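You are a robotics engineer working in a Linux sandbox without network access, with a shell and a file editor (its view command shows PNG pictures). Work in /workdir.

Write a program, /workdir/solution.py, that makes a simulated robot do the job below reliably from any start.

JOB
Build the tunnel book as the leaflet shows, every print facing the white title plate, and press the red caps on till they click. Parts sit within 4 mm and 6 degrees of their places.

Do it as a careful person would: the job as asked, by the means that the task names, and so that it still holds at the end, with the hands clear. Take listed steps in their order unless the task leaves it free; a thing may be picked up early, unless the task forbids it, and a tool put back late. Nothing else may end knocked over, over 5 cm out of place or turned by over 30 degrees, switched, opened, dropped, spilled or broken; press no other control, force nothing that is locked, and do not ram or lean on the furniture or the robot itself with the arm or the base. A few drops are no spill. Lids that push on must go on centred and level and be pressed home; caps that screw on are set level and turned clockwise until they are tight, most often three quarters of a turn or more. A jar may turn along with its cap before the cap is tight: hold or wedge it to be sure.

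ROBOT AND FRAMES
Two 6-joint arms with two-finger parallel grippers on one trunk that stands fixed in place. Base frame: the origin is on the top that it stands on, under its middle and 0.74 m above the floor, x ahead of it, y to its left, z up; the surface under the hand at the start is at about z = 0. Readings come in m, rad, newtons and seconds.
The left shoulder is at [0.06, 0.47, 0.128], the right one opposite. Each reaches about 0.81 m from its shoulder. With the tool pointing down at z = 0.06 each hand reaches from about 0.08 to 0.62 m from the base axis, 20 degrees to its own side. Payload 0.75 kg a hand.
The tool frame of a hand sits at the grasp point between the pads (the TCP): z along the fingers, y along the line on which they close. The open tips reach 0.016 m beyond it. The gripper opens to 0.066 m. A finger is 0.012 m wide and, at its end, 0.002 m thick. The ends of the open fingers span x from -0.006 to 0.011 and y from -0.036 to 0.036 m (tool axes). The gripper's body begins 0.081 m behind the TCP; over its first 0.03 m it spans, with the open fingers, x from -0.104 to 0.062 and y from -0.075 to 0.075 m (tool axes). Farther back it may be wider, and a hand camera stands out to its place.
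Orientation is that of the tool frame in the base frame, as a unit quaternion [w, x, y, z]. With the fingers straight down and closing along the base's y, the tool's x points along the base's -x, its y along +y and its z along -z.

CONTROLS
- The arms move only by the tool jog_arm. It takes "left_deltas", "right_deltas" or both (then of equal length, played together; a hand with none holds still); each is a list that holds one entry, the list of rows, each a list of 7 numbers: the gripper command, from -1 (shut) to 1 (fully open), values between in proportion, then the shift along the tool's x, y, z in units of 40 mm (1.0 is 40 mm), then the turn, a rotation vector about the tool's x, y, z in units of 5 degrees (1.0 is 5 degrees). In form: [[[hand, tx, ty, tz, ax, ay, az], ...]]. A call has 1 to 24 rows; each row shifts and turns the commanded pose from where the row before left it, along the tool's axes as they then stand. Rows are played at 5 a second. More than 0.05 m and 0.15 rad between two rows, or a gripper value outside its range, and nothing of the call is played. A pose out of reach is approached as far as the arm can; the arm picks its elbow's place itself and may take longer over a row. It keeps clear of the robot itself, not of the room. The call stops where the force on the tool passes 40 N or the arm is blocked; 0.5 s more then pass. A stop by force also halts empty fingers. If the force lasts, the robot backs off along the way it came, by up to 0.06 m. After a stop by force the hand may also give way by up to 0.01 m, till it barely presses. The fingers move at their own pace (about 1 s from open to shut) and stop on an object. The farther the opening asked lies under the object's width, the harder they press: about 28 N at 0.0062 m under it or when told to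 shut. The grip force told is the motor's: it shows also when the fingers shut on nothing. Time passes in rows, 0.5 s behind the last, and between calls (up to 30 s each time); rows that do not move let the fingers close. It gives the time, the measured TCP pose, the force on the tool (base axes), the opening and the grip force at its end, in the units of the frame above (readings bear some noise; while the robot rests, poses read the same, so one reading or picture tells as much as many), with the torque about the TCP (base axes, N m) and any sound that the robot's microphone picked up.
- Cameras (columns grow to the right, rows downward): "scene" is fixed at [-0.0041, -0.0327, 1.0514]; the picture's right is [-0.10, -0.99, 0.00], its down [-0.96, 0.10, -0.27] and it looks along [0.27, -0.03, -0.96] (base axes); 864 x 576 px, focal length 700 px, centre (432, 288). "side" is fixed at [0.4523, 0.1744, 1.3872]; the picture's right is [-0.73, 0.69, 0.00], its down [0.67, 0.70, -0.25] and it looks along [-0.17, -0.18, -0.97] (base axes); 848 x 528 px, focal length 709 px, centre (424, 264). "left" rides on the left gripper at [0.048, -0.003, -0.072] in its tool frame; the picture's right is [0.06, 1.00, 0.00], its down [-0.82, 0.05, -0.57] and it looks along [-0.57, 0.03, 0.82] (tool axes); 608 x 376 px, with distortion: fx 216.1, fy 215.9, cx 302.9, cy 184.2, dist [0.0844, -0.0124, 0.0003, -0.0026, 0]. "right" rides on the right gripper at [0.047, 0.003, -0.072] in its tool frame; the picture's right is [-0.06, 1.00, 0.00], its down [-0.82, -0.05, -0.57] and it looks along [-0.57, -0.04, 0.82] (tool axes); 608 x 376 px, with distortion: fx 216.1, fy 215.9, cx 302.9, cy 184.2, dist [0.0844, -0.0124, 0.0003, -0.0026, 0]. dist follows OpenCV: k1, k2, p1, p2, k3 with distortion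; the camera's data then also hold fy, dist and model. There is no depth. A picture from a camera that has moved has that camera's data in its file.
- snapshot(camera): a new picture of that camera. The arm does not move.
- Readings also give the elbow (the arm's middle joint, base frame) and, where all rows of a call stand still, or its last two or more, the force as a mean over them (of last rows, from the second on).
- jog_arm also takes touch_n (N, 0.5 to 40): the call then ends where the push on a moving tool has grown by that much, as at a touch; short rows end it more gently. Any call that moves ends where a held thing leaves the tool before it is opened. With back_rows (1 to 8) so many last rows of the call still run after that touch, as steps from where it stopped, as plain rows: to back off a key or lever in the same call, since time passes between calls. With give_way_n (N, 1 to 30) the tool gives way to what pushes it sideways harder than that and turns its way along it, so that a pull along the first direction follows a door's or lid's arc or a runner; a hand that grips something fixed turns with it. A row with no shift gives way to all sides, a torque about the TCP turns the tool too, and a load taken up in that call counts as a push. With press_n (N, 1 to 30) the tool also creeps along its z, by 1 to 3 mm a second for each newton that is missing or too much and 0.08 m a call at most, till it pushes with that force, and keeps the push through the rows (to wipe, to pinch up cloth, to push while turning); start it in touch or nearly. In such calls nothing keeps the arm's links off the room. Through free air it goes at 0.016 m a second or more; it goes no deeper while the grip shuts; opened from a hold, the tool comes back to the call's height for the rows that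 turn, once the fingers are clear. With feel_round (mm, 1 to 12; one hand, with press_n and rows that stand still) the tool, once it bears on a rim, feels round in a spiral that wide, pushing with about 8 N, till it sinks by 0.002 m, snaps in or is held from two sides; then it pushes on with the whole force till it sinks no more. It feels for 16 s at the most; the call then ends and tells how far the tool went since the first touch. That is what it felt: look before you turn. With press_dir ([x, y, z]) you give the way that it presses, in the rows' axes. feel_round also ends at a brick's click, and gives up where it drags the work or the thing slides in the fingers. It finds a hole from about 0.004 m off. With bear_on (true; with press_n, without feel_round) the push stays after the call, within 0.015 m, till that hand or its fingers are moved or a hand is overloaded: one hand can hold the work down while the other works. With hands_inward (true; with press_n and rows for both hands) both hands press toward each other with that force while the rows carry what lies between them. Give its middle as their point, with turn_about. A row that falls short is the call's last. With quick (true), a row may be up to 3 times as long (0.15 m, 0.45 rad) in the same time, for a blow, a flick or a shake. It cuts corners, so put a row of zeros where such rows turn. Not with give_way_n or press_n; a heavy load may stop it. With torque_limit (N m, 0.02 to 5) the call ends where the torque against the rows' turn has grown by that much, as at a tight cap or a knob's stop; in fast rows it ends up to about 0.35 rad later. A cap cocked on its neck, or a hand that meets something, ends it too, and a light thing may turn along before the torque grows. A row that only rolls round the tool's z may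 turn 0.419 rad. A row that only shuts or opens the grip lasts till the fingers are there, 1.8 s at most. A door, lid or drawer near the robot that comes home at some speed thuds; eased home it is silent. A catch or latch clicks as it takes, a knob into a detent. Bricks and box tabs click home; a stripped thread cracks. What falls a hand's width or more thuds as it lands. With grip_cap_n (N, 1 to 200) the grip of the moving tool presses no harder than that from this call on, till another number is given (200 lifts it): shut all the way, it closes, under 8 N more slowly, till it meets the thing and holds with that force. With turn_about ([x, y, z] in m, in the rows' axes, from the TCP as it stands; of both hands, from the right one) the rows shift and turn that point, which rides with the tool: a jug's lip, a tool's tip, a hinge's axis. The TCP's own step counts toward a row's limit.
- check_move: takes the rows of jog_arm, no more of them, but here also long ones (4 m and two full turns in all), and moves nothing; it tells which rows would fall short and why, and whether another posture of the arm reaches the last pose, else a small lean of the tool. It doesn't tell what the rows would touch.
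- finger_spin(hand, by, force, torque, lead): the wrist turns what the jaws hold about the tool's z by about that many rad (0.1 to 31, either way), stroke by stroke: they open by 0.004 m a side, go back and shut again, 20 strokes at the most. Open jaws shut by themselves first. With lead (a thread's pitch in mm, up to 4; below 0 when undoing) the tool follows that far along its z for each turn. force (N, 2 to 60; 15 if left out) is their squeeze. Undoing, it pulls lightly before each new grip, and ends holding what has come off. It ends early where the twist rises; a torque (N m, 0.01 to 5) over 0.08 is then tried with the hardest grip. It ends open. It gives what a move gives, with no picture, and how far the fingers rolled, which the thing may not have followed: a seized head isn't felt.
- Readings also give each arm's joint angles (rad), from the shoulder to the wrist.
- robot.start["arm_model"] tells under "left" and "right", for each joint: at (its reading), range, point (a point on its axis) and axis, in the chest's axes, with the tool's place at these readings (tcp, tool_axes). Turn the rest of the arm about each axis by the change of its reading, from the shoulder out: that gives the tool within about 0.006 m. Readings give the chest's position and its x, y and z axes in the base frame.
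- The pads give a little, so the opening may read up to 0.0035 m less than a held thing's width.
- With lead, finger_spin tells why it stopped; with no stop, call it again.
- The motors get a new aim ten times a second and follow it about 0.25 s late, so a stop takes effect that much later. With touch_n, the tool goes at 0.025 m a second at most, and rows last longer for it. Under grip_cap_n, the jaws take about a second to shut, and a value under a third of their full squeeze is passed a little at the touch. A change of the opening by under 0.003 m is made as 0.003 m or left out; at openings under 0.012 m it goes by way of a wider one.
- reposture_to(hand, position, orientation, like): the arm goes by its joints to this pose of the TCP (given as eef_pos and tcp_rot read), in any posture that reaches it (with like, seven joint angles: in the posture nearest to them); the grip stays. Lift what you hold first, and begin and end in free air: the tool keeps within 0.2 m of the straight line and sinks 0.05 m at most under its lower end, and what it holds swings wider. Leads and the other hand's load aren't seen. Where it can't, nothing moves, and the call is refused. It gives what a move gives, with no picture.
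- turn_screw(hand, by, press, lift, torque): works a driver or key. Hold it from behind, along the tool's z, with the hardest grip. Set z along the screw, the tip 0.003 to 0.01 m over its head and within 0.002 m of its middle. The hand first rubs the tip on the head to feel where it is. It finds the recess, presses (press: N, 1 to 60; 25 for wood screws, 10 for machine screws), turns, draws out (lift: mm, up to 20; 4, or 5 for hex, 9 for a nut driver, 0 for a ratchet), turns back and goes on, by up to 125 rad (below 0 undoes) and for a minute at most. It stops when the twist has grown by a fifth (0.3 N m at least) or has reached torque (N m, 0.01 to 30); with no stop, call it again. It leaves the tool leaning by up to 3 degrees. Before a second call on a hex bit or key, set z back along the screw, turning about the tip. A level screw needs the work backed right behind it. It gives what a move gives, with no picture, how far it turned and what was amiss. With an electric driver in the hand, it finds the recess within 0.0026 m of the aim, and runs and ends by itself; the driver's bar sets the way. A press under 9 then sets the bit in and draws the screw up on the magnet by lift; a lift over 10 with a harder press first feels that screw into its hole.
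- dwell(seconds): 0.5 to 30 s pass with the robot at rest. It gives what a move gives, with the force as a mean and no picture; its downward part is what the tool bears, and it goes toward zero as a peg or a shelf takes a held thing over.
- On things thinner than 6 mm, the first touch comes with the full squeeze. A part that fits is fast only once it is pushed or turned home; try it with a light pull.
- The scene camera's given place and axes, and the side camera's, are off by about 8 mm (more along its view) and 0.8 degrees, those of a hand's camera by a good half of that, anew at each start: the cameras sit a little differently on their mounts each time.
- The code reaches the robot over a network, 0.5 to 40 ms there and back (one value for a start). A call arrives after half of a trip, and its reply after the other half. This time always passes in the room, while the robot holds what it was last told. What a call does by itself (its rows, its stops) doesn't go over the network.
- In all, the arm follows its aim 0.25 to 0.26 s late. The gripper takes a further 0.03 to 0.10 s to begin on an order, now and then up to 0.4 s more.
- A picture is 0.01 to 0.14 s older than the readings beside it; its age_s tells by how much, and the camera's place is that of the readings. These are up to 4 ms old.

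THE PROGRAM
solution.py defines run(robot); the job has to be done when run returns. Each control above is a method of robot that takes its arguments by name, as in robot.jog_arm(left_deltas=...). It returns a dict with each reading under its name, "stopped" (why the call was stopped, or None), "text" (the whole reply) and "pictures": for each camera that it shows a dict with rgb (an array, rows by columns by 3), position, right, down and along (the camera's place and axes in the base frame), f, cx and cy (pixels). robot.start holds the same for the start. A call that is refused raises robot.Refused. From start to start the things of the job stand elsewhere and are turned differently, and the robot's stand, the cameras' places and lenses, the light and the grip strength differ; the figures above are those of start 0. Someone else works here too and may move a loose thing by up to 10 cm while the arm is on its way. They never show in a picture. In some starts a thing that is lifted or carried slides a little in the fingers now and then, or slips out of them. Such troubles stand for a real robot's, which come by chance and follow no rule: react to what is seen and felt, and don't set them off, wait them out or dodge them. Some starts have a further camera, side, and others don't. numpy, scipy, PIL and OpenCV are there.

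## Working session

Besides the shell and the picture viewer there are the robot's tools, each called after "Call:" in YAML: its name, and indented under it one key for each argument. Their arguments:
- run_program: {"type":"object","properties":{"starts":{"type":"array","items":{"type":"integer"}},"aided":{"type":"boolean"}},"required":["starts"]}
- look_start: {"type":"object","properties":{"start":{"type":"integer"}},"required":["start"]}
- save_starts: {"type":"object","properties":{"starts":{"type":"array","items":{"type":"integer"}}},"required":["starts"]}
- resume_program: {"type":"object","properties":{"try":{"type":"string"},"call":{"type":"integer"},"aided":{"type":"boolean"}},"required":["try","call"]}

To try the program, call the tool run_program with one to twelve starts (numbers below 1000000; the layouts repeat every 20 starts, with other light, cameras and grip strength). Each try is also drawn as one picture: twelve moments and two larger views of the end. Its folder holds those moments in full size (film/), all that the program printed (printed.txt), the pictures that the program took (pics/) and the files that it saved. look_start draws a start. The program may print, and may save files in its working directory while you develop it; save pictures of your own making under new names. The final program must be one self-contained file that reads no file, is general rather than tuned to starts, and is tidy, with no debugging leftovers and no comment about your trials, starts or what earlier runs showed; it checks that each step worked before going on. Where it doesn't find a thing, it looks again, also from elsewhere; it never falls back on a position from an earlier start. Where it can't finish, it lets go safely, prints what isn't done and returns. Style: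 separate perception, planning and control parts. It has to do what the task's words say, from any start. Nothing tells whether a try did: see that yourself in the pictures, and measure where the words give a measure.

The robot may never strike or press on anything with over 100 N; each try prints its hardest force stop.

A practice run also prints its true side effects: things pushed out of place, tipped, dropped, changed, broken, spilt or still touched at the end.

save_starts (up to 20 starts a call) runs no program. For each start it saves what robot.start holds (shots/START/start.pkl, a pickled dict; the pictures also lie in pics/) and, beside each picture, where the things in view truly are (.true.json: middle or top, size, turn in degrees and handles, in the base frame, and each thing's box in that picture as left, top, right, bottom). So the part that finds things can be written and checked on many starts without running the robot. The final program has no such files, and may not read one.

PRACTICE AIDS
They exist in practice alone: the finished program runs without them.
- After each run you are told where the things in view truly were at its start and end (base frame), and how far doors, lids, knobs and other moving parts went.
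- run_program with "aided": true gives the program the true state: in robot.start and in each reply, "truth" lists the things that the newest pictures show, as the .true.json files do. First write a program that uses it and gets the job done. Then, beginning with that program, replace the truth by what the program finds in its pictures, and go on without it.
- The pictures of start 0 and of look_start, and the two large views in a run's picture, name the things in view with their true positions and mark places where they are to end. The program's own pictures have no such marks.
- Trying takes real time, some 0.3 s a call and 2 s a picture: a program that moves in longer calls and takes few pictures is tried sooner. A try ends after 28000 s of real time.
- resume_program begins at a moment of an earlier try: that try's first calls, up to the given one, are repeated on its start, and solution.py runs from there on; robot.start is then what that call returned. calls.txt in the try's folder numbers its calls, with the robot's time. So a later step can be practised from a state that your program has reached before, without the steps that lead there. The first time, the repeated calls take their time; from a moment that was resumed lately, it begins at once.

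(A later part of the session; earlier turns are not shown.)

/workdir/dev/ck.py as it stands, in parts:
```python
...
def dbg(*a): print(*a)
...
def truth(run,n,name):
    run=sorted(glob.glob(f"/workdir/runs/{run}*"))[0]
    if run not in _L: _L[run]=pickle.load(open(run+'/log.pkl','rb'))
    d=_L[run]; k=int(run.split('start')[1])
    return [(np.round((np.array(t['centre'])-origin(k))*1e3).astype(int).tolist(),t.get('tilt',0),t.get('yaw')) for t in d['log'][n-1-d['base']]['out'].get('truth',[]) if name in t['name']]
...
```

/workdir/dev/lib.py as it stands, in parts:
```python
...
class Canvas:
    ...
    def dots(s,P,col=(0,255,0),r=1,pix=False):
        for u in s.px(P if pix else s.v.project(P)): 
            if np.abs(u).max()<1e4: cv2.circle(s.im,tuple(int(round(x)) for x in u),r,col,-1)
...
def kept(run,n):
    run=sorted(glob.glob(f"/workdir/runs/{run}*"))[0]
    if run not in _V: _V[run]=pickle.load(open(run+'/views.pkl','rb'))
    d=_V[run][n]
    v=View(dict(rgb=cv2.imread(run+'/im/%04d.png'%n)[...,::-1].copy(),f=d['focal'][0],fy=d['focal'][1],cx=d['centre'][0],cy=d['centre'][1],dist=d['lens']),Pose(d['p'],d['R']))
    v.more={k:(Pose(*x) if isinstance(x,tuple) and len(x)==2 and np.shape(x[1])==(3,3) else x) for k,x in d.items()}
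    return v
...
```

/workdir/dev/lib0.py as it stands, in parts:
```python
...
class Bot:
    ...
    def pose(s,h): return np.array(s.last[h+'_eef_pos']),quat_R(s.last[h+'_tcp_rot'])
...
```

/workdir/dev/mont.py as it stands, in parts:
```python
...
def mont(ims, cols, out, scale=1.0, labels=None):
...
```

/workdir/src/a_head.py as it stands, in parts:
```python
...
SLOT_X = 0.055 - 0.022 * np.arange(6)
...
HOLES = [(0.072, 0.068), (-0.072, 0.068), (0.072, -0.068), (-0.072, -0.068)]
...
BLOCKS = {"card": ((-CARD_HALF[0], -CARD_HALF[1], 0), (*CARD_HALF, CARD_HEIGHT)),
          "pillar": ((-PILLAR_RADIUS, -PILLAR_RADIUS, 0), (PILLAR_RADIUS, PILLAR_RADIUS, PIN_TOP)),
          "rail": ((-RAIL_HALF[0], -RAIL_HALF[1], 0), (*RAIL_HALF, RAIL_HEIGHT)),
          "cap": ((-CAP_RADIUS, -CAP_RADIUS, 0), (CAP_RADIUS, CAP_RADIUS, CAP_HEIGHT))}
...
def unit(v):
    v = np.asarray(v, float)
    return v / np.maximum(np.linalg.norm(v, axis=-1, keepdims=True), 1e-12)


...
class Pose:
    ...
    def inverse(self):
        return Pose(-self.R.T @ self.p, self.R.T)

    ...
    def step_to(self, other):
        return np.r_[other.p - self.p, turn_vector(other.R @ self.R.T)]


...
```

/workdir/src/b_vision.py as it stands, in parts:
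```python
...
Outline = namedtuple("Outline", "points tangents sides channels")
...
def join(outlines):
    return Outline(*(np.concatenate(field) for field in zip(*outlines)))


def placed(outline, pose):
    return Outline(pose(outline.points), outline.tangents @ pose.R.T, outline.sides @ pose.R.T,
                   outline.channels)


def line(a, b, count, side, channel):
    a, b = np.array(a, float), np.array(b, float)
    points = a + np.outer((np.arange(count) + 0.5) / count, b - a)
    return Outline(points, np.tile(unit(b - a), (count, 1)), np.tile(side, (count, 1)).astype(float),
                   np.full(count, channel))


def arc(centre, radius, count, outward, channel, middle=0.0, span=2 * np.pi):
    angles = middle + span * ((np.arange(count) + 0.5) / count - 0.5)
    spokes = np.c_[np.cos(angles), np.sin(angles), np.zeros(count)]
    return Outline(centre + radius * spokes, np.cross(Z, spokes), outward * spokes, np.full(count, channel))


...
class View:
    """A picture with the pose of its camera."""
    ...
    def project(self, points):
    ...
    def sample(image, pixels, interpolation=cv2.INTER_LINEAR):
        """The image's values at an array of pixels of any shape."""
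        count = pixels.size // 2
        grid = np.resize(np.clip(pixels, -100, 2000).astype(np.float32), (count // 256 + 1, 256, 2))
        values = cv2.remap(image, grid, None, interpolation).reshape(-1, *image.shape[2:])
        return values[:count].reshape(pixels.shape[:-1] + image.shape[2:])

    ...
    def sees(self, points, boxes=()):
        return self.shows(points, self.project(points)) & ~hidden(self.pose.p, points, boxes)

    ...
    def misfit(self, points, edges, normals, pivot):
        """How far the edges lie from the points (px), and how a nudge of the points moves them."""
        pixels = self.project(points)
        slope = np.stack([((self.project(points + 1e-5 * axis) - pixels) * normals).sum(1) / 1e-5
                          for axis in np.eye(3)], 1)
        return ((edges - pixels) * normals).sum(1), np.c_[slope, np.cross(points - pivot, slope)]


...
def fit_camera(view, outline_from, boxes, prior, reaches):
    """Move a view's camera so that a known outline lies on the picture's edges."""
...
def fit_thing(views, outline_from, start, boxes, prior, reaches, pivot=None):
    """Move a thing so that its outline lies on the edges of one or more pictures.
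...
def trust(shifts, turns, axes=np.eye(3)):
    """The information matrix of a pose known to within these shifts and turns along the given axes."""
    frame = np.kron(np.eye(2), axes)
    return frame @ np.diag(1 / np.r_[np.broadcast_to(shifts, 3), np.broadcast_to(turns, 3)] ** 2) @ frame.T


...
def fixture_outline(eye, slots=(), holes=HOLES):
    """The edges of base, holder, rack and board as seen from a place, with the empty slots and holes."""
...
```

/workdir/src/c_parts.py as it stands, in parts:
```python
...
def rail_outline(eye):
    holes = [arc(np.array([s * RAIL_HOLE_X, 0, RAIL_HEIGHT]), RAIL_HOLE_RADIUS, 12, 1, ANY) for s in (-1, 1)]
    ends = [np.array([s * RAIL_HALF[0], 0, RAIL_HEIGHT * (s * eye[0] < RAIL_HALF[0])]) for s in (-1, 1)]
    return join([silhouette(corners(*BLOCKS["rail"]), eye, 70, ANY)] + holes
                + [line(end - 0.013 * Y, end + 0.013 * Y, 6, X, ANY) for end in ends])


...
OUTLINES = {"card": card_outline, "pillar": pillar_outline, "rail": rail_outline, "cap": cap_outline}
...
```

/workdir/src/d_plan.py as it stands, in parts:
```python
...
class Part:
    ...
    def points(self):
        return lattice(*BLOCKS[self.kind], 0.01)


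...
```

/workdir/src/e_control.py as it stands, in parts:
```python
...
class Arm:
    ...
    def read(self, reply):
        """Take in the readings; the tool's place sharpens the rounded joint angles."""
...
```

View /workdir/v/a.png

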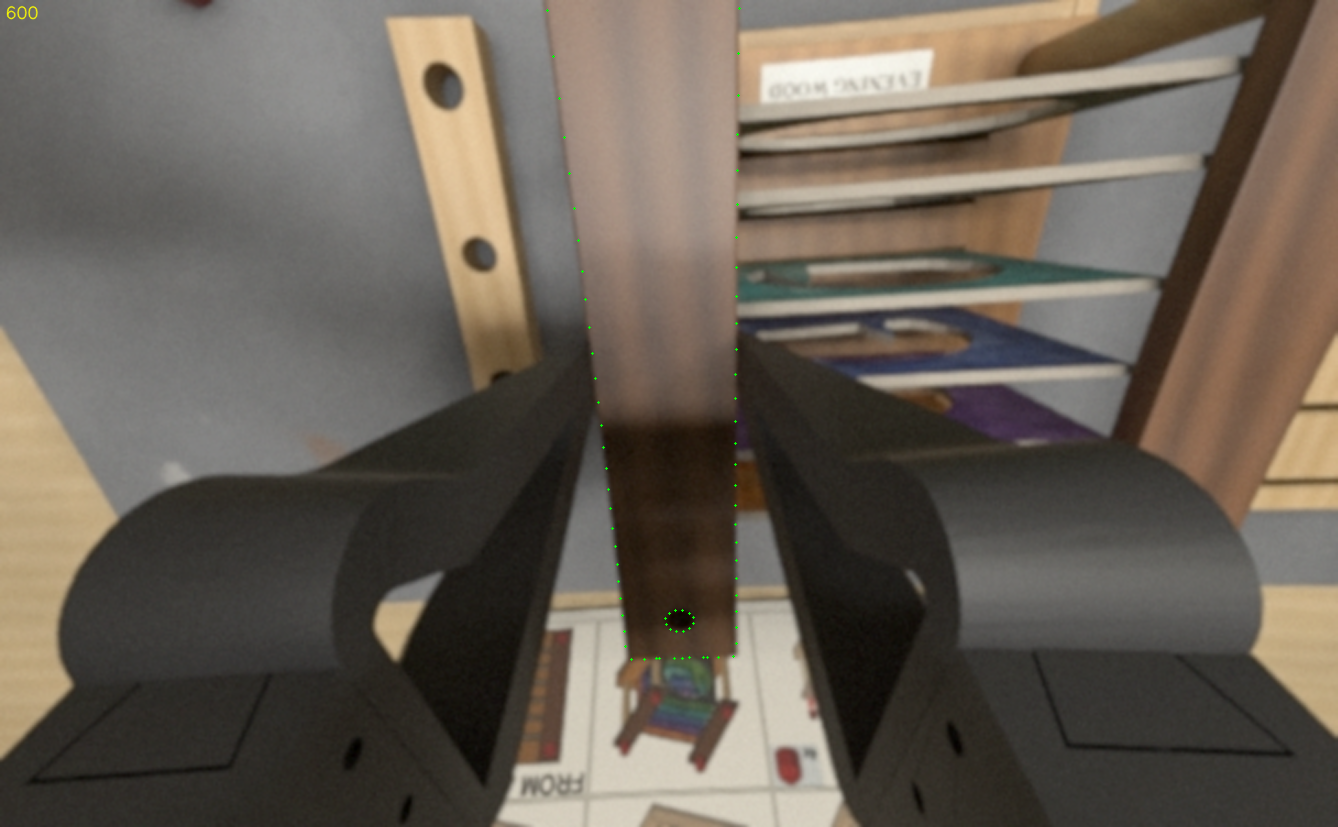

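```bash
cd /workdir && sed -n 1,290p src/b_vision.py
```

```text
# ======================================================================================
# Perception: pictures, outlines, and the fit of one to the other
# ======================================================================================

WARMTH, BLUE, RED, REDNESS, ANY = range(5)
Outline = namedtuple("Outline", "points tangents sides channels")
Outline.__doc__ = "Points on edges, with the side on which the named colour channel is higher."
Box = namedtuple("Box", "pose half")


def join(outlines):
    return Outline(*(np.concatenate(field) for field in zip(*outlines)))


def placed(outline, pose):
    return Outline(pose(outline.points), outline.tangents @ pose.R.T, outline.sides @ pose.R.T,
                   outline.channels)


def line(a, b, count, side, channel):
    a, b = np.array(a, float), np.array(b, float)
    points = a + np.outer((np.arange(count) + 0.5) / count, b - a)
    return Outline(points, np.tile(unit(b - a), (count, 1)), np.tile(side, (count, 1)).astype(float),
                   np.full(count, channel))


def arc(centre, radius, count, outward, channel, middle=0.0, span=2 * np.pi):
    angles = middle + span * ((np.arange(count) + 0.5) / count - 0.5)
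    spokes = np.c_[np.cos(angles), np.sin(angles), np.zeros(count)]
    return Outline(centre + radius * spokes, np.cross(Z, spokes), outward * spokes, np.full(count, channel))


def rectangle_sides(low, high):
    """The ends and the outward normal of each side of a rectangle."""
    (x0, y0), (x1, y1) = low[:2], high[:2]
    return [((x0, y0), (x0, y1), -X), ((x1, y0), (x1, y1), X),
            ((x0, y0), (x1, y0), -Y), ((x0, y1), (x1, y1), Y)]


def block_outline(block, eye, spacing, channel):
    """The silhouette of a low block against what it stands on."""
    lines = []
    for a, b, normal in rectangle_sides(*block):
        z = block[0][2] if (eye[:2] - a) @ normal[:2] > 0 else block[1][2]
        count = max(4, int(np.linalg.norm(np.subtract(b, a)) / spacing))
        lines.append(line((*a, z), (*b, z), count, -normal, channel))
    return join(lines)


def cylinder_sides(radius, z0, z1, eye, count, channel):
    """The two silhouette lines of a cylinder about the z axis."""
    bearing = np.arctan2(eye[1], eye[0])
    spread = np.arccos(min(1.0, radius / max(np.hypot(eye[0], eye[1]), 1e-9)))
    spokes = [np.array([np.cos(a), np.sin(a), 0]) for a in (bearing - spread, bearing + spread)]
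    return join([line(radius * s + Z * z0, radius * s + Z * z1, count, -s, channel) for s in spokes])


def silhouette(solid, eye, count, channel):
    """The outline of a convex solid, given by points on it."""
    middle = solid.mean(0)
    ahead = unit(middle - eye)
    right = unit(np.cross(ahead, np.eye(3)[np.abs(ahead).argmin()]))
    rays = solid - eye
    flat = rays @ np.c_[right, np.cross(ahead, right)] / (rays @ ahead)[:, None]
    ring = cv2.convexHull(flat.astype(np.float32), returnPoints=False)[:, 0]
    ring = np.r_[ring, ring[0]]
    lengths = np.r_[0, np.cumsum(np.linalg.norm(np.diff(flat[ring], axis=0), axis=1))]
    marks = (np.arange(count) + 0.5) / count * lengths[-1]
    k = np.searchsorted(lengths, marks) - 1
    a, b = solid[ring[k]], solid[ring[k + 1]]
    points = a + (b - a) * ((marks - lengths[k]) / np.diff(lengths)[k])[:, None]
    return Outline(points, unit(b - a), middle - points, np.full(count, channel))


def revolved(profile):
    """Points on a solid of revolution about the z axis, given by radii and heights."""
    return np.concatenate([arc(Z * height, radius, 40, 1, ANY).points for radius, height in profile])


def corners(low, high):
    return np.stack(np.meshgrid(*zip(low, high), indexing="ij"), -1).reshape(-1, 3)


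def box_between(low, high):
    return Box(Pose(np.add(low, high) / 2), np.subtract(high, low) / 2)


def moved(pose, box):
    return Box(pose @ box.pose, box.half)


def hidden(eye, points, boxes):
    """Which points lie behind a box. A box doesn't hide what lies on or in itself."""
    result = np.zeros(len(points), bool)
    for pose, half in boxes:
        origin, ends = (eye - pose.p) @ pose.R, (points - pose.p) @ pose.R
        rays = np.where(np.abs(ends - origin) < 1e-9, 1e-9, ends - origin)
        t0, t1 = (-half - origin) / rays, (half - origin) / rays
        enter, leave = np.minimum(t0, t1).max(1), np.maximum(t0, t1).min(1)
        result |= (enter < leave) & (enter > 0) & (enter < 1) & (np.abs(ends) > half + 0.002).any(1)
    return result


class View:
    """A picture with the pose of its camera."""

    def __init__(self, picture, pose):
        self.pose = pose
        self.rgb = np.asarray(picture["rgb"])
        self.focal = np.array([picture["f"], picture.get("fy", picture["f"])])
        self.centre = np.array([picture["cx"], picture["cy"]])
        self.lens = np.array(picture.get("dist", np.zeros(5)), float)
        self.smooth = cv2.GaussianBlur(self.rgb.astype(np.float32), (0, 0), 0.8)
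        self.range = np.zeros(self.rgb.shape[:2], np.float32)
        self.range[4:-4, 4:-4] = 10.0

    def project(self, points):
        local = (np.asarray(points, float) - self.pose.p) @ self.pose.R
        depth = np.maximum(local[..., 2], 1e-3)
        x, y = local[..., 0] / depth, local[..., 1] / depth
        k1, k2, p1, p2, k3 = self.lens
        r2 = np.minimum(x * x + y * y, 4.0)
        gain = 1 + r2 * (k1 + r2 * (k2 + r2 * k3))
        bent = np.stack([x * gain + 2 * p1 * x * y + p2 * (r2 + 2 * x * x),
                         y * gain + p1 * (r2 + 2 * y * y) + 2 * p2 * x * y], -1)
        return bent * self.focal + self.centre

    def rays(self, pixels):
        pixels = np.asarray(pixels, float)
        matrix = np.array([[self.focal[0], 0, self.centre[0]], [0, self.focal[1], self.centre[1]], [0, 0, 1]])
        flat = cv2.undistortPointsIter(pixels.reshape(-1, 1, 2), matrix, self.lens, None, None, (3, 30, 1e-6))
        flat = flat.reshape(pixels.shape)
        return unit(np.concatenate([flat, np.ones(flat.shape[:-1] + (1,))], -1) @ self.pose.R.T)

    def on_level(self, pixels, z):
        rays = self.rays(pixels)
        return self.pose.p + rays * ((z - self.pose.p[2]) / np.minimum(rays[..., 2], -1e-3))[..., None]

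    @staticmethod
    def sample(image, pixels, interpolation=cv2.INTER_LINEAR):
        """The image's values at an array of pixels of any shape."""
        count = pixels.size // 2
        grid = np.resize(np.clip(pixels, -100, 2000).astype(np.float32), (count // 256 + 1, 256, 2))
        values = cv2.remap(image, grid, None, interpolation).reshape(-1, *image.shape[2:])
        return values[:count].reshape(pixels.shape[:-1] + image.shape[2:])

    def colours(self, points):
        return self.sample(self.smooth, self.project(points))

    def depths(self, points):
        return (points - self.pose.p) @ self.pose.R[:, 2]

    def shows(self, points, pixels):
        depths = self.depths(points)
        return (depths > 0.02) & (depths < self.sample(self.range, pixels, cv2.INTER_NEAREST))

    def sees(self, points, boxes=()):
        return self.shows(points, self.project(points)) & ~hidden(self.pose.p, points, boxes)

    def blank_out(self, solids, margin):
        """Leave out what lies behind these convex sets of points."""
        cover = np.full_like(self.range, 10.0)
        for depth, k in sorted(((float(self.depths(solid).min()), k) for k, solid in enumerate(solids)), reverse=True):
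            hull = cv2.convexHull(np.clip(self.project(solids[k]), -3000, 3000).astype(np.int32))
            cv2.fillConvexPoly(cover, hull, depth)
            cv2.polylines(cover, [hull], True, depth, 2 * margin)
        self.range = np.minimum(self.range, cover)

    def normals(self, outline):
        """Where an outline's points fall in the picture, and the normals to their high side."""
        pixels = self.project(outline.points)
        along = unit(self.project(outline.points + 1e-4 * outline.tangents) - pixels)
        normals = along[..., ::-1] * (-1, 1)
        side = ((self.project(outline.points + 1e-4 * outline.sides) - pixels) * normals).sum(-1)
        return pixels, normals * np.where(side < 0, -1, 1)[..., None]

    @staticmethod
    def strength(change, channels):
        """How well a change of colour across an edge suits the edge's channel."""
        red, green, blue = np.moveaxis(change, -1, 0)
        contrast = np.sqrt((red ** 2 + green ** 2 + blue ** 2) / 3 + (red - blue) ** 2 + (red - green) ** 2)
        return np.choose(channels, [red - blue, blue, red, red - green + 0.5 * np.abs(green), contrast])

    def support(self, outline, shifts, rotations, width):
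        """How well the picture bears out an outline at each of many poses, from -1 to 1."""
        points, tangents, sides = (np.einsum("nij,pj->npi", rotations, field) for field in outline[:3])
        points = points + shifts[:, None]
        pixels, normals = self.normals(Outline(points, tangents, sides, None))
        change = self.sample(self.smooth, pixels + width * normals) - self.sample(self.smooth, pixels - width * normals)
        strength = self.strength(change, outline.channels)
        return (strength / (np.abs(strength) + 25) * self.shows(points, pixels)).mean(1)

    def edge_profiles(self, outline, reach):
        """The strength of the expected edge across each outline point, at half-pixel steps."""
        pixels, normals = self.normals(outline)
        offsets = np.arange(-reach - 1, reach + 1.01, 0.5)
        across = pixels[:, None] + offsets[None, :, None] * normals[:, None]
        along = np.c_[-normals[:, 1], normals[:, 0]][:, None]
        colours = np.mean([self.sample(self.smooth, across + s * along, cv2.INTER_CUBIC) for s in (-0.8, 0, 0.8)], 0)
        return pixels, normals, offsets[1:-1], self.strength(colours[:, 2:] - colours[:, :-2], outline.channels[:, None])

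    def match(self, outline, reach, boxes=()):
        """The outline points that have an edge within reach: points, edge pixels, normals, number tried."""
        shown = self.sees(outline.points, boxes)
        outline = Outline(*(field[shown] for field in outline))
        if not shown.any():
            return outline.points, np.zeros((0, 2)), np.zeros((0, 2)), 0
        pixels, normals, offsets, strength = self.edge_profiles(outline, reach)
        before, here, after = strength[:, :-2], strength[:, 1:-1], strength[:, 2:]
        peaks = np.where((here >= before) & (here > after), here, 0)
        rows = np.arange(len(peaks))
        best = np.argmax(peaks * np.exp(-0.5 * (offsets[1:-1] / reach) ** 2), 1)
        a, b, c = before[rows, best], here[rows, best], after[rows, best]
        shift = offsets[1:-1][best] + 0.25 * (a - c) / np.minimum(a - 2 * b + c, -1e-6)
        found = peaks[rows, best] > 3.0
        return outline.points[found], (pixels + shift[:, None] * normals)[found], normals[found], len(rows)

    def misfit(self, points, edges, normals, pivot):
        """How far the edges lie from the points (px), and how a nudge of the points moves them."""
        pixels = self.project(points)
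        slope = np.stack([((self.project(points + 1e-5 * axis) - pixels) * normals).sum(1) / 1e-5
                          for axis in np.eye(3)], 1)
        return ((edges - pixels) * normals).sum(1), np.c_[slope, np.cross(points - pivot, slope)]


Fit = namedtuple("Fit", "pose information agreeing tried")
EDGE_NOISE = 0.6


def edge_equations(misses, slopes, reach):
    weights = 1 / (1 + (misses / (0.22 * reach)) ** 2) / EDGE_NOISE ** 2
    return slopes.T @ (slopes * weights[:, None]), slopes.T @ (weights * misses)


def fit_camera(view, outline_from, boxes, prior, reaches):
    """Move a view's camera so that a known outline lies on the picture's edges."""
    start = view.pose
    for reach in reaches:
        points, edges, normals, tried = view.match(outline_from(view.pose.p), reach, boxes)
        for _ in range(3):
            misses, slopes = view.misfit(points, edges, normals, view.pose.p)
            information, pull = edge_equations(misses, -slopes, reach)
            view.pose = view.pose.nudged(np.linalg.solve(information + prior, pull + prior @ view.pose.step_to(start)))
    return Fit(view.pose, information, int((np.abs(misses) < 0.8).sum()), tried)


def fit_thing(views, outline_from, start, boxes, prior, reaches, pivot=None):
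    """Move a thing so that its outline lies on the edges of one or more pictures.

    The prior tells how far the thing may shift and turn about the pivot, a point of the kit frame.
    """
    first = pose = Pose(start.p if pivot is None else pivot)
    thing = first.inverse() @ start
    for reach in reaches:
        matches = [view.match(placed(outline_from((pose @ thing).inverse()(view.pose.p)), pose @ thing), reach, boxes)
                   for view in views]
        own = [pose.inverse()(match[0]) for match in matches]
        for _ in range(3):
            terms = [view.misfit(pose(points), match[1], match[2], pose.p)
                     for view, points, match in zip(views, own, matches)]
            misses, slopes = (np.concatenate(field) for field in zip(*terms))
            information, pull = edge_equations(misses, slopes, reach)
            pose = pose.nudged(np.linalg.solve(information + prior, pull + prior @ pose.step_to(first)))
    return Fit(pose @ thing, information, int((np.abs(misses) < 0.8).sum()), sum(match[3] for match in matches))


def search_thing(views, outline_from, start, frame, steps, count=3, width=1.5):
    """The best of many poses of a thing, each a step of shifts along and turns about a frame's axes."""
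    turns = Rotation.from_rotvec(steps[:, 3:] @ frame.R.T).as_matrix()
    shifts, rotations = frame.p + steps[:, :3] @ frame.R.T + turns @ (start.p - frame.p), turns @ start.R
    scores = np.zeros(len(steps))
    for view in views:
        outline = outline_from(start.inverse()(view.pose.p))
        for part in np.array_split(np.arange(len(steps)), len(steps) // 2000 + 1):
            scores[part] += view.support(outline, shifts[part], rotations[part], width)
    return [Pose(shifts[k], rotations[k]) for k in np.argsort(-scores)[:count]]


def sweep(reaches, paces):
    """A grid of steps that go so far either way in each of the six coordinates."""
    axes = [np.arange(-count, count + 1) * pace for pace, count in zip(paces, np.round(np.divide(reaches, paces)))]
    return np.stack(np.meshgrid(*axes, indexing="ij"), -1).reshape(-1, 6)


def level_sweep(reach, pace):
    return sweep((reach, reach, 0, 0, 0, 0), [pace] * 6)
```

```bash
cd /workdir && sed -n 290,425p src/b_vision.py | grep -n -A14 "def fixture_outline" ; cat > /tmp/a.py <<'E'
exec(open('/workdir/dev/ck.py').read())
S=[]
for k in (4,7,9,11,13,14,15,17,18):
    run=f'037_start{k}'
    L=open(f'runs/{run}/dbg.txt').read().split('\n')
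    for i,l in enumerate(L):
        if 'in hand' in l:
            n=int(l[1:].split()[0])
            try: v=kept(run,n)
            except Exception as e: continue
            if v.more.get('kind')!='rail': continue
            P=v.more['part']; c=P(Z*0.0045)*1e3
            t=min(truth(run,n,'rail'),key=lambda t:np.linalg.norm(t[0]-c))
            S.append((k,n,v,P,np.array(t[0])))
print(len(S))
for g in (1,1.6,2.2):
    E=[]
    for k,n,v,P,t in S:
        im=(v.rgb.astype(np.float32)/128)**g*128/g
        v.smooth=cv2.GaussianBlur(im,(0,0),0.8)
        T=v.more['tool']
        f=fit_thing([v],rail_outline,P,[],trust((0.003,0.0006,0.003),(0.02,0.1,0.01),T.R),(3,2,1.5),T(Z*0.008))
        e=t-f.pose(Z*0.0045)*1e3; fx=np.sign(T.R[0,0]) if abs(T.R[0,0])>0.7 else 0
        if fx: E.append((e[0]*fx,e[1],e[2],f.agreeing))
    E=np.array(E); print(g,len(E),E.mean(0).round(2),E.std(0).round(2),E[:,0].round(1))
E
python3 /tmp/a.py
```

```text
17:def fixture_outline(eye, slots=(), holes=HOLES):
18-    """The edges of base, holder, rack and board as seen from a place, with the empty slots and holes."""
19-    parts = [block_outline(HOLDER, eye, 0.015, WARMTH), block_outline(RACK, eye, 0.015, WARMTH)]
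20-    parts += [arc(np.r_[hole, BASE_Z], HOLE_RADIUS, 14, 1, WARMTH) for hole in holes]
21-    parts += [line((*a, BASE_Z), (*b, BASE_Z), 5, -normal, BLUE) for a, b, normal in rectangle_sides(*PLATE)]
22-    parts += [line((*a, FLOOR_Z), (*b, FLOOR_Z), 30, normal, ANY) for a, b, normal in rectangle_sides(*BOARD)]
23-    for rim, top in zip(rectangle_sides(*FENCE), rectangle_sides(*BASE)):
24-        slopes = [((a - eye[:2]) @ normal[:2]) / (eye[2] - z) for (a, _, normal), z in ((rim, FENCE[1][2]), (top, BASE_Z))]
25-        (a, b, normal), z = (rim, FLOOR_Z) if slopes[0] < 0 else (rim, FENCE[1][2]) if slopes[0] > slopes[1] else (top, BASE_Z)
26-        parts.append(line((*a, z), (*b, z), 14, -normal, WARMTH))
27-    for x in slots:
28-        for s in (-1, 1):
29-            lip = np.array([x + s * SLOT_HALF[0], 0, BASE_Z - SLOT_CHAMFER])
30-            parts.append(line(lip - 0.052 * Y, lip + 0.052 * Y, 8, s * X, WARMTH))
31-    return join(parts)
47
1 34 [ 1.32 -0.23  0.73 62.44] [0.87 0.42 0.73 4.24] [ 2.7  0.5  0.3  3.1  2.7  3.   1.6  1.   0.7  1.9  2.5  2.   2.   1.   2.9  1.4  0.9  1.6  0.4  0.8  0.2  0.2  1.1  0.6  1.4  1.3  1.4  1.3 -0.3  0.6  0.5  1.5  0.9  0.9]
1.6 34 [ 0.71 -0.25  0.79 58.76] [0.57 0.41 0.83 5.56] [ 1.5  0.4  0.2  1.1  0.9  1.1  0.7  0.8  0.1  1.   1.6  1.1  1.6  0.4  2.   0.4 -0.3  0.7  0.3  0.7 -0.1 -0.3  0.7  0.2  1.   1.2  1.   1.2 -0.6  0.6  0.3  0.9  0.7  0.7]
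2.2 34 [ 0.2  -0.27  0.97 53.53] [0.51 0.4  0.92 6.23] [ 0.3  0.4  0.3  0.2 -0.2  0.4  0.4  0.2 -0.5  0.3  0.9  0.5  0.5 -0.2  1.2 -0.4 -0.7  0.3 -0.1  0.5 -0.3 -0.2 -0.4 -0.1  0.7  1.   0.8  1.4 -0.6 -0.1 -0.5  0.5  0.2  0.3]
```

```bash
cd /workdir && cp -r src /tmp/src_037 && cp -r src src_037 && python3 - <<'E'
s=open('src/b_vision.py').read()
s=s.replace('''        self.smooth = cv2.GaussianBlur(self.rgb.astype(np.float32), (0, 0), 0.8)
''','''        self.smooth = cv2.GaussianBlur(self.rgb.astype(np.float32), (0, 0), 0.8)
        self.light = cv2.GaussianBlur(self.rgb.astype(np.float32) ** GAMMA, (0, 0), 0.8)
''')
s=s.replace('''WARMTH, BLUE, RED, REDNESS, ANY = range(5)
''','''GAMMA = 2.2
WARMTH, BLUE, RED, REDNESS, ANY = range(5)
''')
a=s.index('    def edge_profiles'); b=s.index('    def misfit')
s=s[:a]+'''    def changes(self, image, pixels, normals, offsets):
        """How an image's colour changes along each normal, at these offsets from its pixel."""
        steps = np.r_[offsets[0] - 0.5, offsets, offsets[-1] + 0.5]
        across = pixels[:, None] + steps[None, :, None] * normals[:, None]
        along = np.c_[-normals[:, 1], normals[:, 0]][:, None]
        colours = np.mean([self.sample(image, across + s * along, cv2.INTER_CUBIC) for s in (-0.8, 0, 0.8)], 0)
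        return colours[:, 2:] - colours[:, :-2]

    def match(self, outline, reach, boxes=()):
        """The outline points that have an edge within reach: points, edge pixels, normals, number tried.

        An edge is chosen by the picture's colours, but placed by the amounts of light, in which blur doesn't shift it.
        """
        shown = self.sees(outline.points, boxes)
        outline = Outline(*(field[shown] for field in outline))
        if not shown.any():
            return outline.points, np.zeros((0, 2)), np.zeros((0, 2)), 0
        pixels, normals = self.normals(outline)
        rows, offsets, near = np.arange(len(pixels)), np.arange(-reach - 0.5, reach + 0.6, 0.5), np.arange(-1.5, 1.6, 0.5)
        strength = self.strength(self.changes(self.smooth, pixels, normals, offsets), outline.channels[:, None])
        here = strength[:, 1:-1]
        peaks = np.where((here >= strength[:, :-2]) & (here > strength[:, 2:]), here, 0)
        best = np.argmax(peaks * np.exp(-0.5 * (offsets[1:-1] / reach) ** 2), 1)
        found = peaks[rows, best] > 3.0
        pixels = pixels + offsets[best + 1, None] * normals
        light = self.changes(self.light, pixels, normals, near)
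        steepness = (light * unit(light[:, [len(near) // 2]])).sum(-1)
        top = steepness[:, 1:-1].argmax(1)
        a, b, c = (steepness[rows, top + k] for k in range(3))
        shift = near[top + 1] + np.clip(0.25 * (a - c) / np.minimum(a - 2 * b + c, -1e-6), -0.25, 0.25)
        return outline.points[found], (pixels + shift[:, None] * normals)[found], normals[found], len(rows)

'''+s[b:]
open('src/b_vision.py','w').write(s)
E
cat dev/lib.py | head -60; cat > dev/t_edge.py <<'E'
exec(open('/workdir/dev/ck.py').read())
new=View.match
ns={}; exec(open('/workdir/src_037/a_head.py').read()+open('/workdir/src_037/b_vision.py').read(),ns)
View.edge_profiles=ns['View'].edge_profiles; old=ns['View'].match
from collections import defaultdict
R=defaultdict(list)
for k in (4,7,9,11,13,14,15,17,18):
    run=f'037_start{k}'
    L=open(f'/workdir/runs/{run}/dbg.txt').read().split('\n')
    for i,l in enumerate(L):
        w=l.split()
        if len(w)<4 or w[2] not in ('in','locate','before','inspect') or ' pin ' in L[i+1]: continue
        n=int(l[1:].split()[0])
        try: v=kept(run,n)
        except Exception as e: continue
        for name,m in (('old',old),('new',new)):
            View.match=m
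            if w[2]=='locate':
                if n>55: continue
                P=v.pose; f=fit_camera(v,lambda eye:fixture_outline(eye,SLOT_X,HOLES),v.more.get('boxes',[]),trust(0.005,0.03),(2,1.5,1.5))
                pts,ed,no,tr=v.match(fixture_outline(v.pose.p,SLOT_X,HOLES),1.5,[]); mi,_=v.misfit(pts,ed,no,v.pose.p)
                R['locate',name].append((*P.step_to(f.pose)[:3]*1e3,f.agreeing,np.median(np.abs(mi)))); v.pose=P
                continue
            kind=v.more['kind']; P=v.more['part']; mid=np.mean(BLOCKS[kind],0)
            T=truth(run,n,kind)
            if not T: continue
            t=min(T,key=lambda t:np.linalg.norm(t[0]-P(mid)*1e3))
            if np.linalg.norm(t[0]-P(mid)*1e3)>5: continue
            f=fit_thing([v],OUTLINES[kind],P,[],trust((0.003,0.003,0.003),(0.01,0.01,0.01) if kind=='cap' else 0.03),(3,2,1.5),P(mid))
            ray=unit(P(mid)-v.pose.p); e=f.pose(mid)*1e3-t[0]
            pts,ed,no,tr=v.match(placed(OUTLINES[kind](f.pose.inverse()(v.pose.p)),f.pose),1.5,[]); mi,_=v.misfit(pts,ed,no,v.pose.p)
            R[kind+' '+w[2],name].append((e@ray,e@v.pose.R[:,0],e@np.cross(ray,v.pose.R[:,0]),f.agreeing,np.median(np.abs(mi))))
for key in sorted(R): A=np.array(R[key]); print(key,len(A),' '.join(f'{m:6.2f}±{s:.2f}' for m,s in zip(A.mean(0),A.std(0))))
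E
python3 dev/t_edge.py
```

```text
import pickle, json, sys, os, glob, time
sys.path.insert(0,'/workdir/dev')
from mont import mont
for _f in ('a_head','b_vision','c_parts','d_plan'):
    exec(compile(open(f'/workdir/src/{_f}.py').read(), _f, 'exec'))
np.set_printoptions(precision=2, suppress=True, linewidth=200)
def load_pic(path):
    d=json.load(open(path.replace('.png','.json'))); d['rgb']=cv2.imread(path)[...,::-1].copy(); return d
def pic_pose(d):
    return Pose(d['position'], nearest_rotation(np.array([d['right'],d['down'],d['along']]).T))
class Canvas:
    def __init__(s, view, scale=2, crop=None, gamma=1.0):
        s.v=view; s.k=scale; h,w=view.rgb.shape[:2]; s.c=crop or (0,0,w,h)
        x0,y0,x1,y1=s.c
        im=view.rgb[y0:y1,x0:x1,::-1]
        if gamma!=1: im=(255*(im/255.)**gamma).astype(np.uint8)
        s.im=cv2.resize(im,None,fx=scale,fy=scale,interpolation=cv2.INTER_CUBIC)
    def px(s,p): return (np.asarray(p)-s.c[:2]+0.5)*s.k-0.5
    def dots(s,P,col=(0,255,0),r=1,pix=False):
        for u in s.px(P if pix else s.v.project(P)): 
            if np.abs(u).max()<1e4: cv2.circle(s.im,tuple(int(round(x)) for x in u),r,col,-1)
    def seg(s,a,b,col=(0,255,0)):
        P=s.px(s.v.project(np.linspace(a,b,8)))
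        cv2.polylines(s.im,[np.clip(P,-5000,5000).round().astype(np.int32)],False,col,1,cv2.LINE_AA)
    def corners(s,C,col=(0,255,0)):
        for i in range(8):
            for b in (1,2,4):
                if not i&b: s.seg(C[i],C[i|b],col)
    def box(s,pose,low,high,col=(0,255,0)):
        s.corners(pose(np.array([(x,y,z) for x in (low[0],high[0]) for y in (low[1],high[1]) for z in (low[2],high[2])])),col)
    def save(s,n='a'): cv2.imwrite(f'/workdir/v/{n}.png',s.im)
_V={}
def kept(run,n):
    run=sorted(glob.glob(f"/workdir/runs/{run}*"))[0]
    if run not in _V: _V[run]=pickle.load(open(run+'/views.pkl','rb'))
    d=_V[run][n]
    v=View(dict(rgb=cv2.imread(run+'/im/%04d.png'%n)[...,::-1].copy(),f=d['focal'][0],fy=d['focal'][1],cx=d['centre'][0],cy=d['centre'][1],dist=d['lens']),Pose(d['p'],d['R']))
    v.more={k:(Pose(*x) if isinstance(x,tuple) and len(x)==2 and np.shape(x[1])==(3,3) else x) for k,x in d.items()}
    return v
def ring(c,r,n=40,R=np.eye(3)):
    a=np.arange(n)*2*np.pi/n; return np.asarray(c)+np.c_[np.cos(a),np.sin(a),0*a]*r@R.T
('cap before', 'new') 61   1.34±2.24   0.25±0.64   0.25±0.68  44.93±3.53   0.18±0.06
('cap before', 'old') 61   0.56±1.26   0.25±0.63   0.24±0.67  46.93±2.75   0.12±0.07
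('cap in', 'new') 99   0.63±1.39   0.31±0.69   0.25±0.71  35.66±5.11   0.26±0.11
('cap in', 'old') 99   0.42±1.00   0.32±0.69   0.19±0.69  40.49±6.18   0.15±0.06
('cap inspect', 'new') 58   1.37±1.52   0.29±0.73  -0.29±0.66  47.03±2.27   0.17±0.06
('cap inspect', 'old') 58   0.17±0.74   0.36±0.68  -0.20±0.65  47.62±2.27   0.08±0.05
('card in', 'new') 112  -1.47±1.95   0.07±0.63   0.02±0.72  46.01±8.24   0.12±0.04
('card in', 'old') 112  -1.26±2.05  -0.09±0.64  -0.10±0.71  46.40±8.25   0.12±0.03
('locate', 'new') 187   0.20±0.56  -0.07±0.79   0.23±0.34 176.70±44.99   0.35±0.07
('locate', 'old') 187  -0.02±0.20   0.08±0.19  -0.01±0.08 211.22±57.72   0.17±0.04
('pillar before', 'new') 45   0.45±0.52   0.17±0.32   0.17±0.48  87.84±8.19   0.12±0.03
('pillar before', 'old') 45   0.74±0.75   0.19±0.32   0.34±0.52  88.91±8.09   0.12±0.04
('pillar in', 'new') 93   0.25±0.83   0.33±0.48   0.14±1.03  77.91±8.71   0.16±0.06
('pillar in', 'old') 93   0.83±0.90   0.33±0.48   0.10±0.98  79.10±8.88   0.15±0.06
('rail before', 'new') 29   2.02±1.61   0.42±0.37   0.21±0.94  69.24±6.70   0.20±0.10
('rail before', 'old') 29   1.41±0.94   0.39±0.35   0.04±0.74  71.07±7.95   0.15±0.05
('rail in', 'new') 47   0.62±0.89   0.30±0.44   0.25±0.63  60.68±4.97   0.18±0.07
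('rail in', 'old') 47   1.06±0.74   0.33±0.43   0.86±0.86  62.09±4.63   0.15±0.04
('rail inspect', 'new') 30   0.50±0.70   0.60±0.41  -0.22±0.38  83.10±11.38   0.37±0.16
('rail inspect', 'old') 30   0.58±0.56   0.66±0.49  -0.13±0.36  96.43±5.70   0.24±0.05
```

```bash
cd /workdir && cp src_037/b_vision.py src/b_vision.py && cat > /tmp/a.py <<'E'
exec(open('/workdir/dev/ck.py').read())
ims=[]
for run,n in (('037_start4',600),('037_start9',459),('037_start15',393),('037_start13',489),('037_start11',465),('037_start18',483)):
    v=kept(run,n); P=v.more['part']
    s=1 if (P(X*0.072)-v.pose.p)@v.pose.R[:,1]>0 else -1
    u=v.project(P((s*0.076,0,0.009))).astype(int)
    c=Canvas(v,6,(u[0]-38,u[1]-24,u[0]+38,min(376,u[1]+24)),0.45)
    c.dots(P(rail_outline(P.inverse()(v.pose.p)).points),r=1); ims.append(cv2.resize(c.im,(456,288)))
mont(ims,3,'/workdir/v/a.png',1.0,range(6))
E
python3 /tmp/a.py
```

```text
(no output)
```

View /workdir/v/a.png

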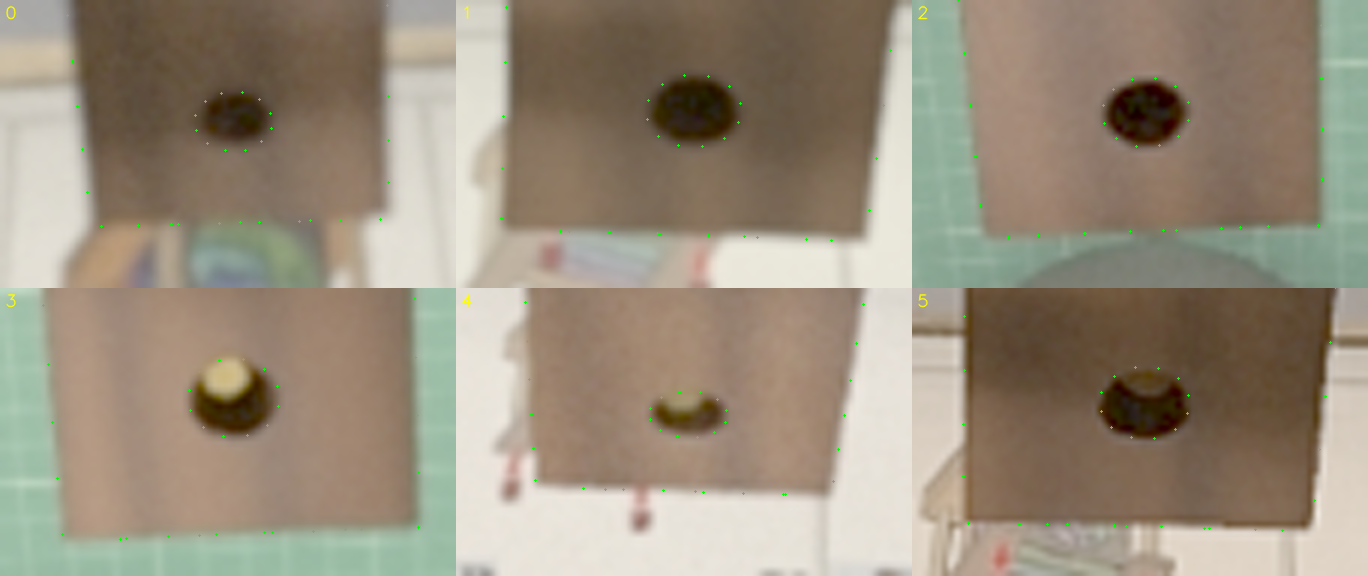

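```bash
cd /workdir && cat > dev/t_rail.py <<'E'
exec(open('/workdir/dev/ck.py').read())
S=[]
for k in (4,7,9,11,13,14,15,17,18):
    run=f'037_start{k}'
    L=open(f'runs/{run}/dbg.txt').read().split('\n')
    for i,l in enumerate(L):
        if 'in hand' in l or 'inspect rail' in l or 'before rail' in l:
            n=int(l[1:].split()[0])
            try: v=kept(run,n)
            except Exception as e: continue
            if v.more.get('kind')!='rail': continue
            P=v.more['part']; c=P(Z*0.0045)*1e3
            t=min(truth(run,n,'rail'),key=lambda t:np.linalg.norm(t[0]-c))
            if np.linalg.norm(t[0]-c)<5: S.append((k,n,v,P,np.array(t[0]),l.split()[2]))
def res(v,P,o):
    pts,ed,no,tr=v.match(placed(o,P),2,[])
    if len(pts)<3: return np.nan
    mi,sl=v.misfit(pts,ed,no,P.p); return np.median(mi/np.linalg.norm(sl[:,:3]@P.R[:,:2],axis=1))*1e3
for w in ('inspect','before','in'):
    E=[]
    for k,n,v,P,t,ww in S:
        if ww!=w: continue
        e=P.inverse()(v.pose.p); s=-np.sign(e[0]) if w=='inspect' else (1 if (P(X*0.072)-v.pose.p)@v.pose.R[:,1]>0 else -1)
        E.append([res(v,P,arc(np.array([s*.072,0,.009]),0.0037,16,1,RED)),
                  res(v,P,line((s*.086,-.012,.009),(s*.086,.012,.009),8,s*X,ANY)),
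                  res(v,P,join([line((-.08,y*.016,.009*(y*e[1]<.016)),(.08,y*.016,.009*(y*e[1]<.016)),20,y*Y,ANY) for y in (-1,1)]))])
    print(w,len(E),'hole-3.7, end, side',np.nanmedian(E,0),np.nanstd(E,0))
for RAIL_HOLE_RADIUS in (0.004,0.0037,0.0035,0.0033):
    E=[]
    for k,n,v,P,t,w in S:
        if w!='in': continue
        T=v.more['tool']
        f=fit_thing([v],rail_outline,P,[],trust((0.003,0.0006,0.003),(0.02,0.1,0.01),T.R),(3,2,1.5),T(Z*0.008))
        e=t-f.pose(Z*0.0045)*1e3; fx=np.sign(T.R[0,0]) if abs(T.R[0,0])>0.7 else 0
        if fx: E.append((e[0]*fx,e[1],e[2],f.agreeing))
    E=np.array(E); print(RAIL_HOLE_RADIUS,len(E),E.mean(0).round(2),E.std(0).round(2))
E
python3 dev/t_rail.py
```

```text
inspect 30 hole-3.7, end, side [ 0.12  0.04 -0.14] [0.08 0.03 0.06]
before 29 hole-3.7, end, side [-0.1   0.02 -0.03] [0.17 0.03 0.07]
in 47 hole-3.7, end, side [ 0.01 -0.01  0.  ] [0.16 0.09 0.03]
0.004 34 [ 1.32 -0.23  0.73 62.44] [0.87 0.42 0.73 4.24]
0.0037 34 [ 1.26 -0.24  0.73 63.24] [0.7  0.42 0.74 4.76]
0.0035 34 [ 1.07 -0.25  0.76 62.12] [0.67 0.41 0.76 5.03]
0.0033 34 [ 0.97 -0.25  0.78 60.03] [0.78 0.41 0.75 4.97]
```

```bash
cd /workdir && python3 - <<'E'
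s=open('dev/t_rail.py').read()
s=s[:s.index("for w in (")]+s[s.index("for RAIL_HOLE_RADIUS"):].replace("for RAIL_HOLE_RADIUS in (0.004,0.0037,0.0035,0.0033):","for RAIL_HOLE_RADIUS,h in ((0.00375,.016),(0.00375,.0159),(0.00375,.0158),(0.0036,.0158),(0.00375,.0157)):\n    BLOCKS['rail']=((-.086,-h,0),(.086,h,.009)); print(h,end=' ')")
open('/tmp/a.py','w').write(s)
E
python3 /tmp/a.py;  awk '/STEP 19/{p=1} p' runs/037_start7/dbg.txt | grep -v -E "CHECKPOINT|settled|down|locate| go | pin |allot" | awk '/STEP 21/{p=1} /STEP 23/{p=0} !p' | cut -c1-150 | awk '!/push/ || NR%3==0'
```

```text
0.016 0.00375 34 [ 1.29 -0.24  0.73 63.5 ] [0.71 0.42 0.74 4.63]
0.0159 0.00375 34 [ 0.74 -0.25  0.22 63.21] [0.67 0.4  0.73 4.86]
0.0158 0.00375 34 [ 0.19 -0.27 -0.33 63.  ] [0.64 0.39 0.69 4.86]
0.0158 0.0036 34 [ 0.07 -0.27 -0.33 62.26] [0.61 0.39 0.68 5.09]
0.0157 0.00375 34 [-0.37 -0.28 -0.84 62.74] [0.66 0.39 0.66 4.72]
[490 711s] STEP 19 cap 1 0
[494 723s]   before cap 48 48 [-0.3 -0.4 -0.1 -0.1  0.  -0.1]
[500 729s]   gripped 16.50
[504 734s]   in hand 30 30 [ 0.4  0.2  0.  22.1 -5.7 -1.2] at [ 47.7  68.6 164.2]
[510 739s]   in hand 26 35 [   0.2   -1.1   -6.5 -186.2   56.7   15.2] at [ 48.7  67.2 139.3]
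[513 744s]   in hand 32 35 [ -0.2  -0.   -0.  -33.4 -20.4 -20.1] at [ 68.2  44.  168. ]
[517 749s]   cap at [-0.7  0.2  0.9] False
[520 752s]   confirm cap 48 48 [-0.4 -0.1 -0.4  4.5  0.8 -0.1] False
[520 752s] STEP 20 cap 2 0
[522 757s]   before cap 48 48 [-0.2 -0.2 -0.4  0.3  0.  -0.2]
[526 761s]   gripped 16.80
[533 781s]   in hand 31 31 [-0.  -0.3  0.  -7.6 15.5 -0.8] at [-53.   69.1 161.9]
[540 786s]   in hand 31 31 [  0.2   0.   -0.5  10.8 -21.2   0.9] at [-47.5  67.5 139. ]
[543 790s]   in hand 31 31 [-0.1 -0.   0.   2.8 -0.2  0.7] at [-96.5  58.9 167.1]
[546 794s]   cap at [0.1 0.8 1.8] False
[549 796s]   confirm cap 48 48 [ 0.1  0.3  1.  -1.3 -0.5 -1.1] False
[620 878s] STEP 23 pressing the caps 0
[626 895s]   before cap 47 48 [-0.6 -0.1  2.3  5.2  2.1 -0.1]
[629 899s]   gripped 16.50
[631 901s]   push 5.00 [-0.1 -0.3 -0.9] [-1.1  2.4 12.3] [ 0.5 -0.1  3.2  0.2 -3.7 -0. ] False
[637 906s]   confirm cap 47 48 [-0.1  1.1  1.1  2.8 -0.9 -0.8] True
[639 909s]   before cap 48 48 [-0.4 -1.1  0.8  2.   0.9 -0.3]
[642 913s]   gripped 16.50
[643 914s]   push 2.50 [ 0.2  0.3 -0.3] [ 1.4 -2.3  9.2] [ 0.1 -0.6  1.9 -1.9 -1.8  2. ] False
[646 917s]   push 10.00 [-0.4  0.5 -3.2] [ 1.5 -2.6 17.8] [ 0.1  5.4  2.9  0.   0.5 -7. ] False
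[649 920s]   push 17.50 [-0.   0.5 -3.7] [-2.6  7.2 23.1] [ 0.3  6.3  3.5 -1.9 -1.2 -1. ] False
[652 922s]   push 25.00 [ 0.1  0.7 -3.9] [-8.  14.1 31. ] [-0.1  6.4  4.  -2.  -0.9  2. ] False
[657 927s]   confirm cap 47 48 [-0.1 -0.2  0.7  1.6 -1.4  0.8] False
[657 927s] TROUBLE a cap didn't click
[657 927s] STEP 23 pressing the caps 1
[659 929s]   before cap 48 48 [-0.  -0.2  0.5  1.1 -0.5 -0.5]
[664 933s]   gripped 16.50
[667 936s]   push 7.50 [ 0.3  1.  -2.5] [-1.2  0.9 14.2] [ 0.1  2.1  5.3 -4.  -2.3  2. ] False
[670 939s]   push 15.00 [-0.4  1.3 -5. ] [-4.3  8.9 17.6] [ 0.3  8.5  4.5 -1.9  2.4 -2. ] False
[673 942s]   push 22.50 [ 0.2  0.3 -5.2] [-4.8  7.9 28.9] [ 0.1 11.2  1.4 -2.   0.9  5. ] False
[679 948s]   confirm cap 48 48 [-0.4  0.2  0.1  0.3 -2.5  0.2] False
[679 948s] TROUBLE a cap didn't click
[679 948s] STEP 23 pressing the caps 2
[681 950s]   before cap 48 48 [-0.2  0.2  0.1 -0.2 -0.3 -0.6]
[685 954s]   gripped 16.50
[687 956s]   push 5.00 [ 0.6  0.6 -0.6] [-0.8  1.2 14.3] [-0.4  0.4  1.4 -3.2 -0.7  2. ] False
[693 962s]   confirm cap 23 48 [ 4.4  1.8 -0.  -0.5  0.4 -0.1] True
[693 962s] STEP 24 clearing the hands 0
```

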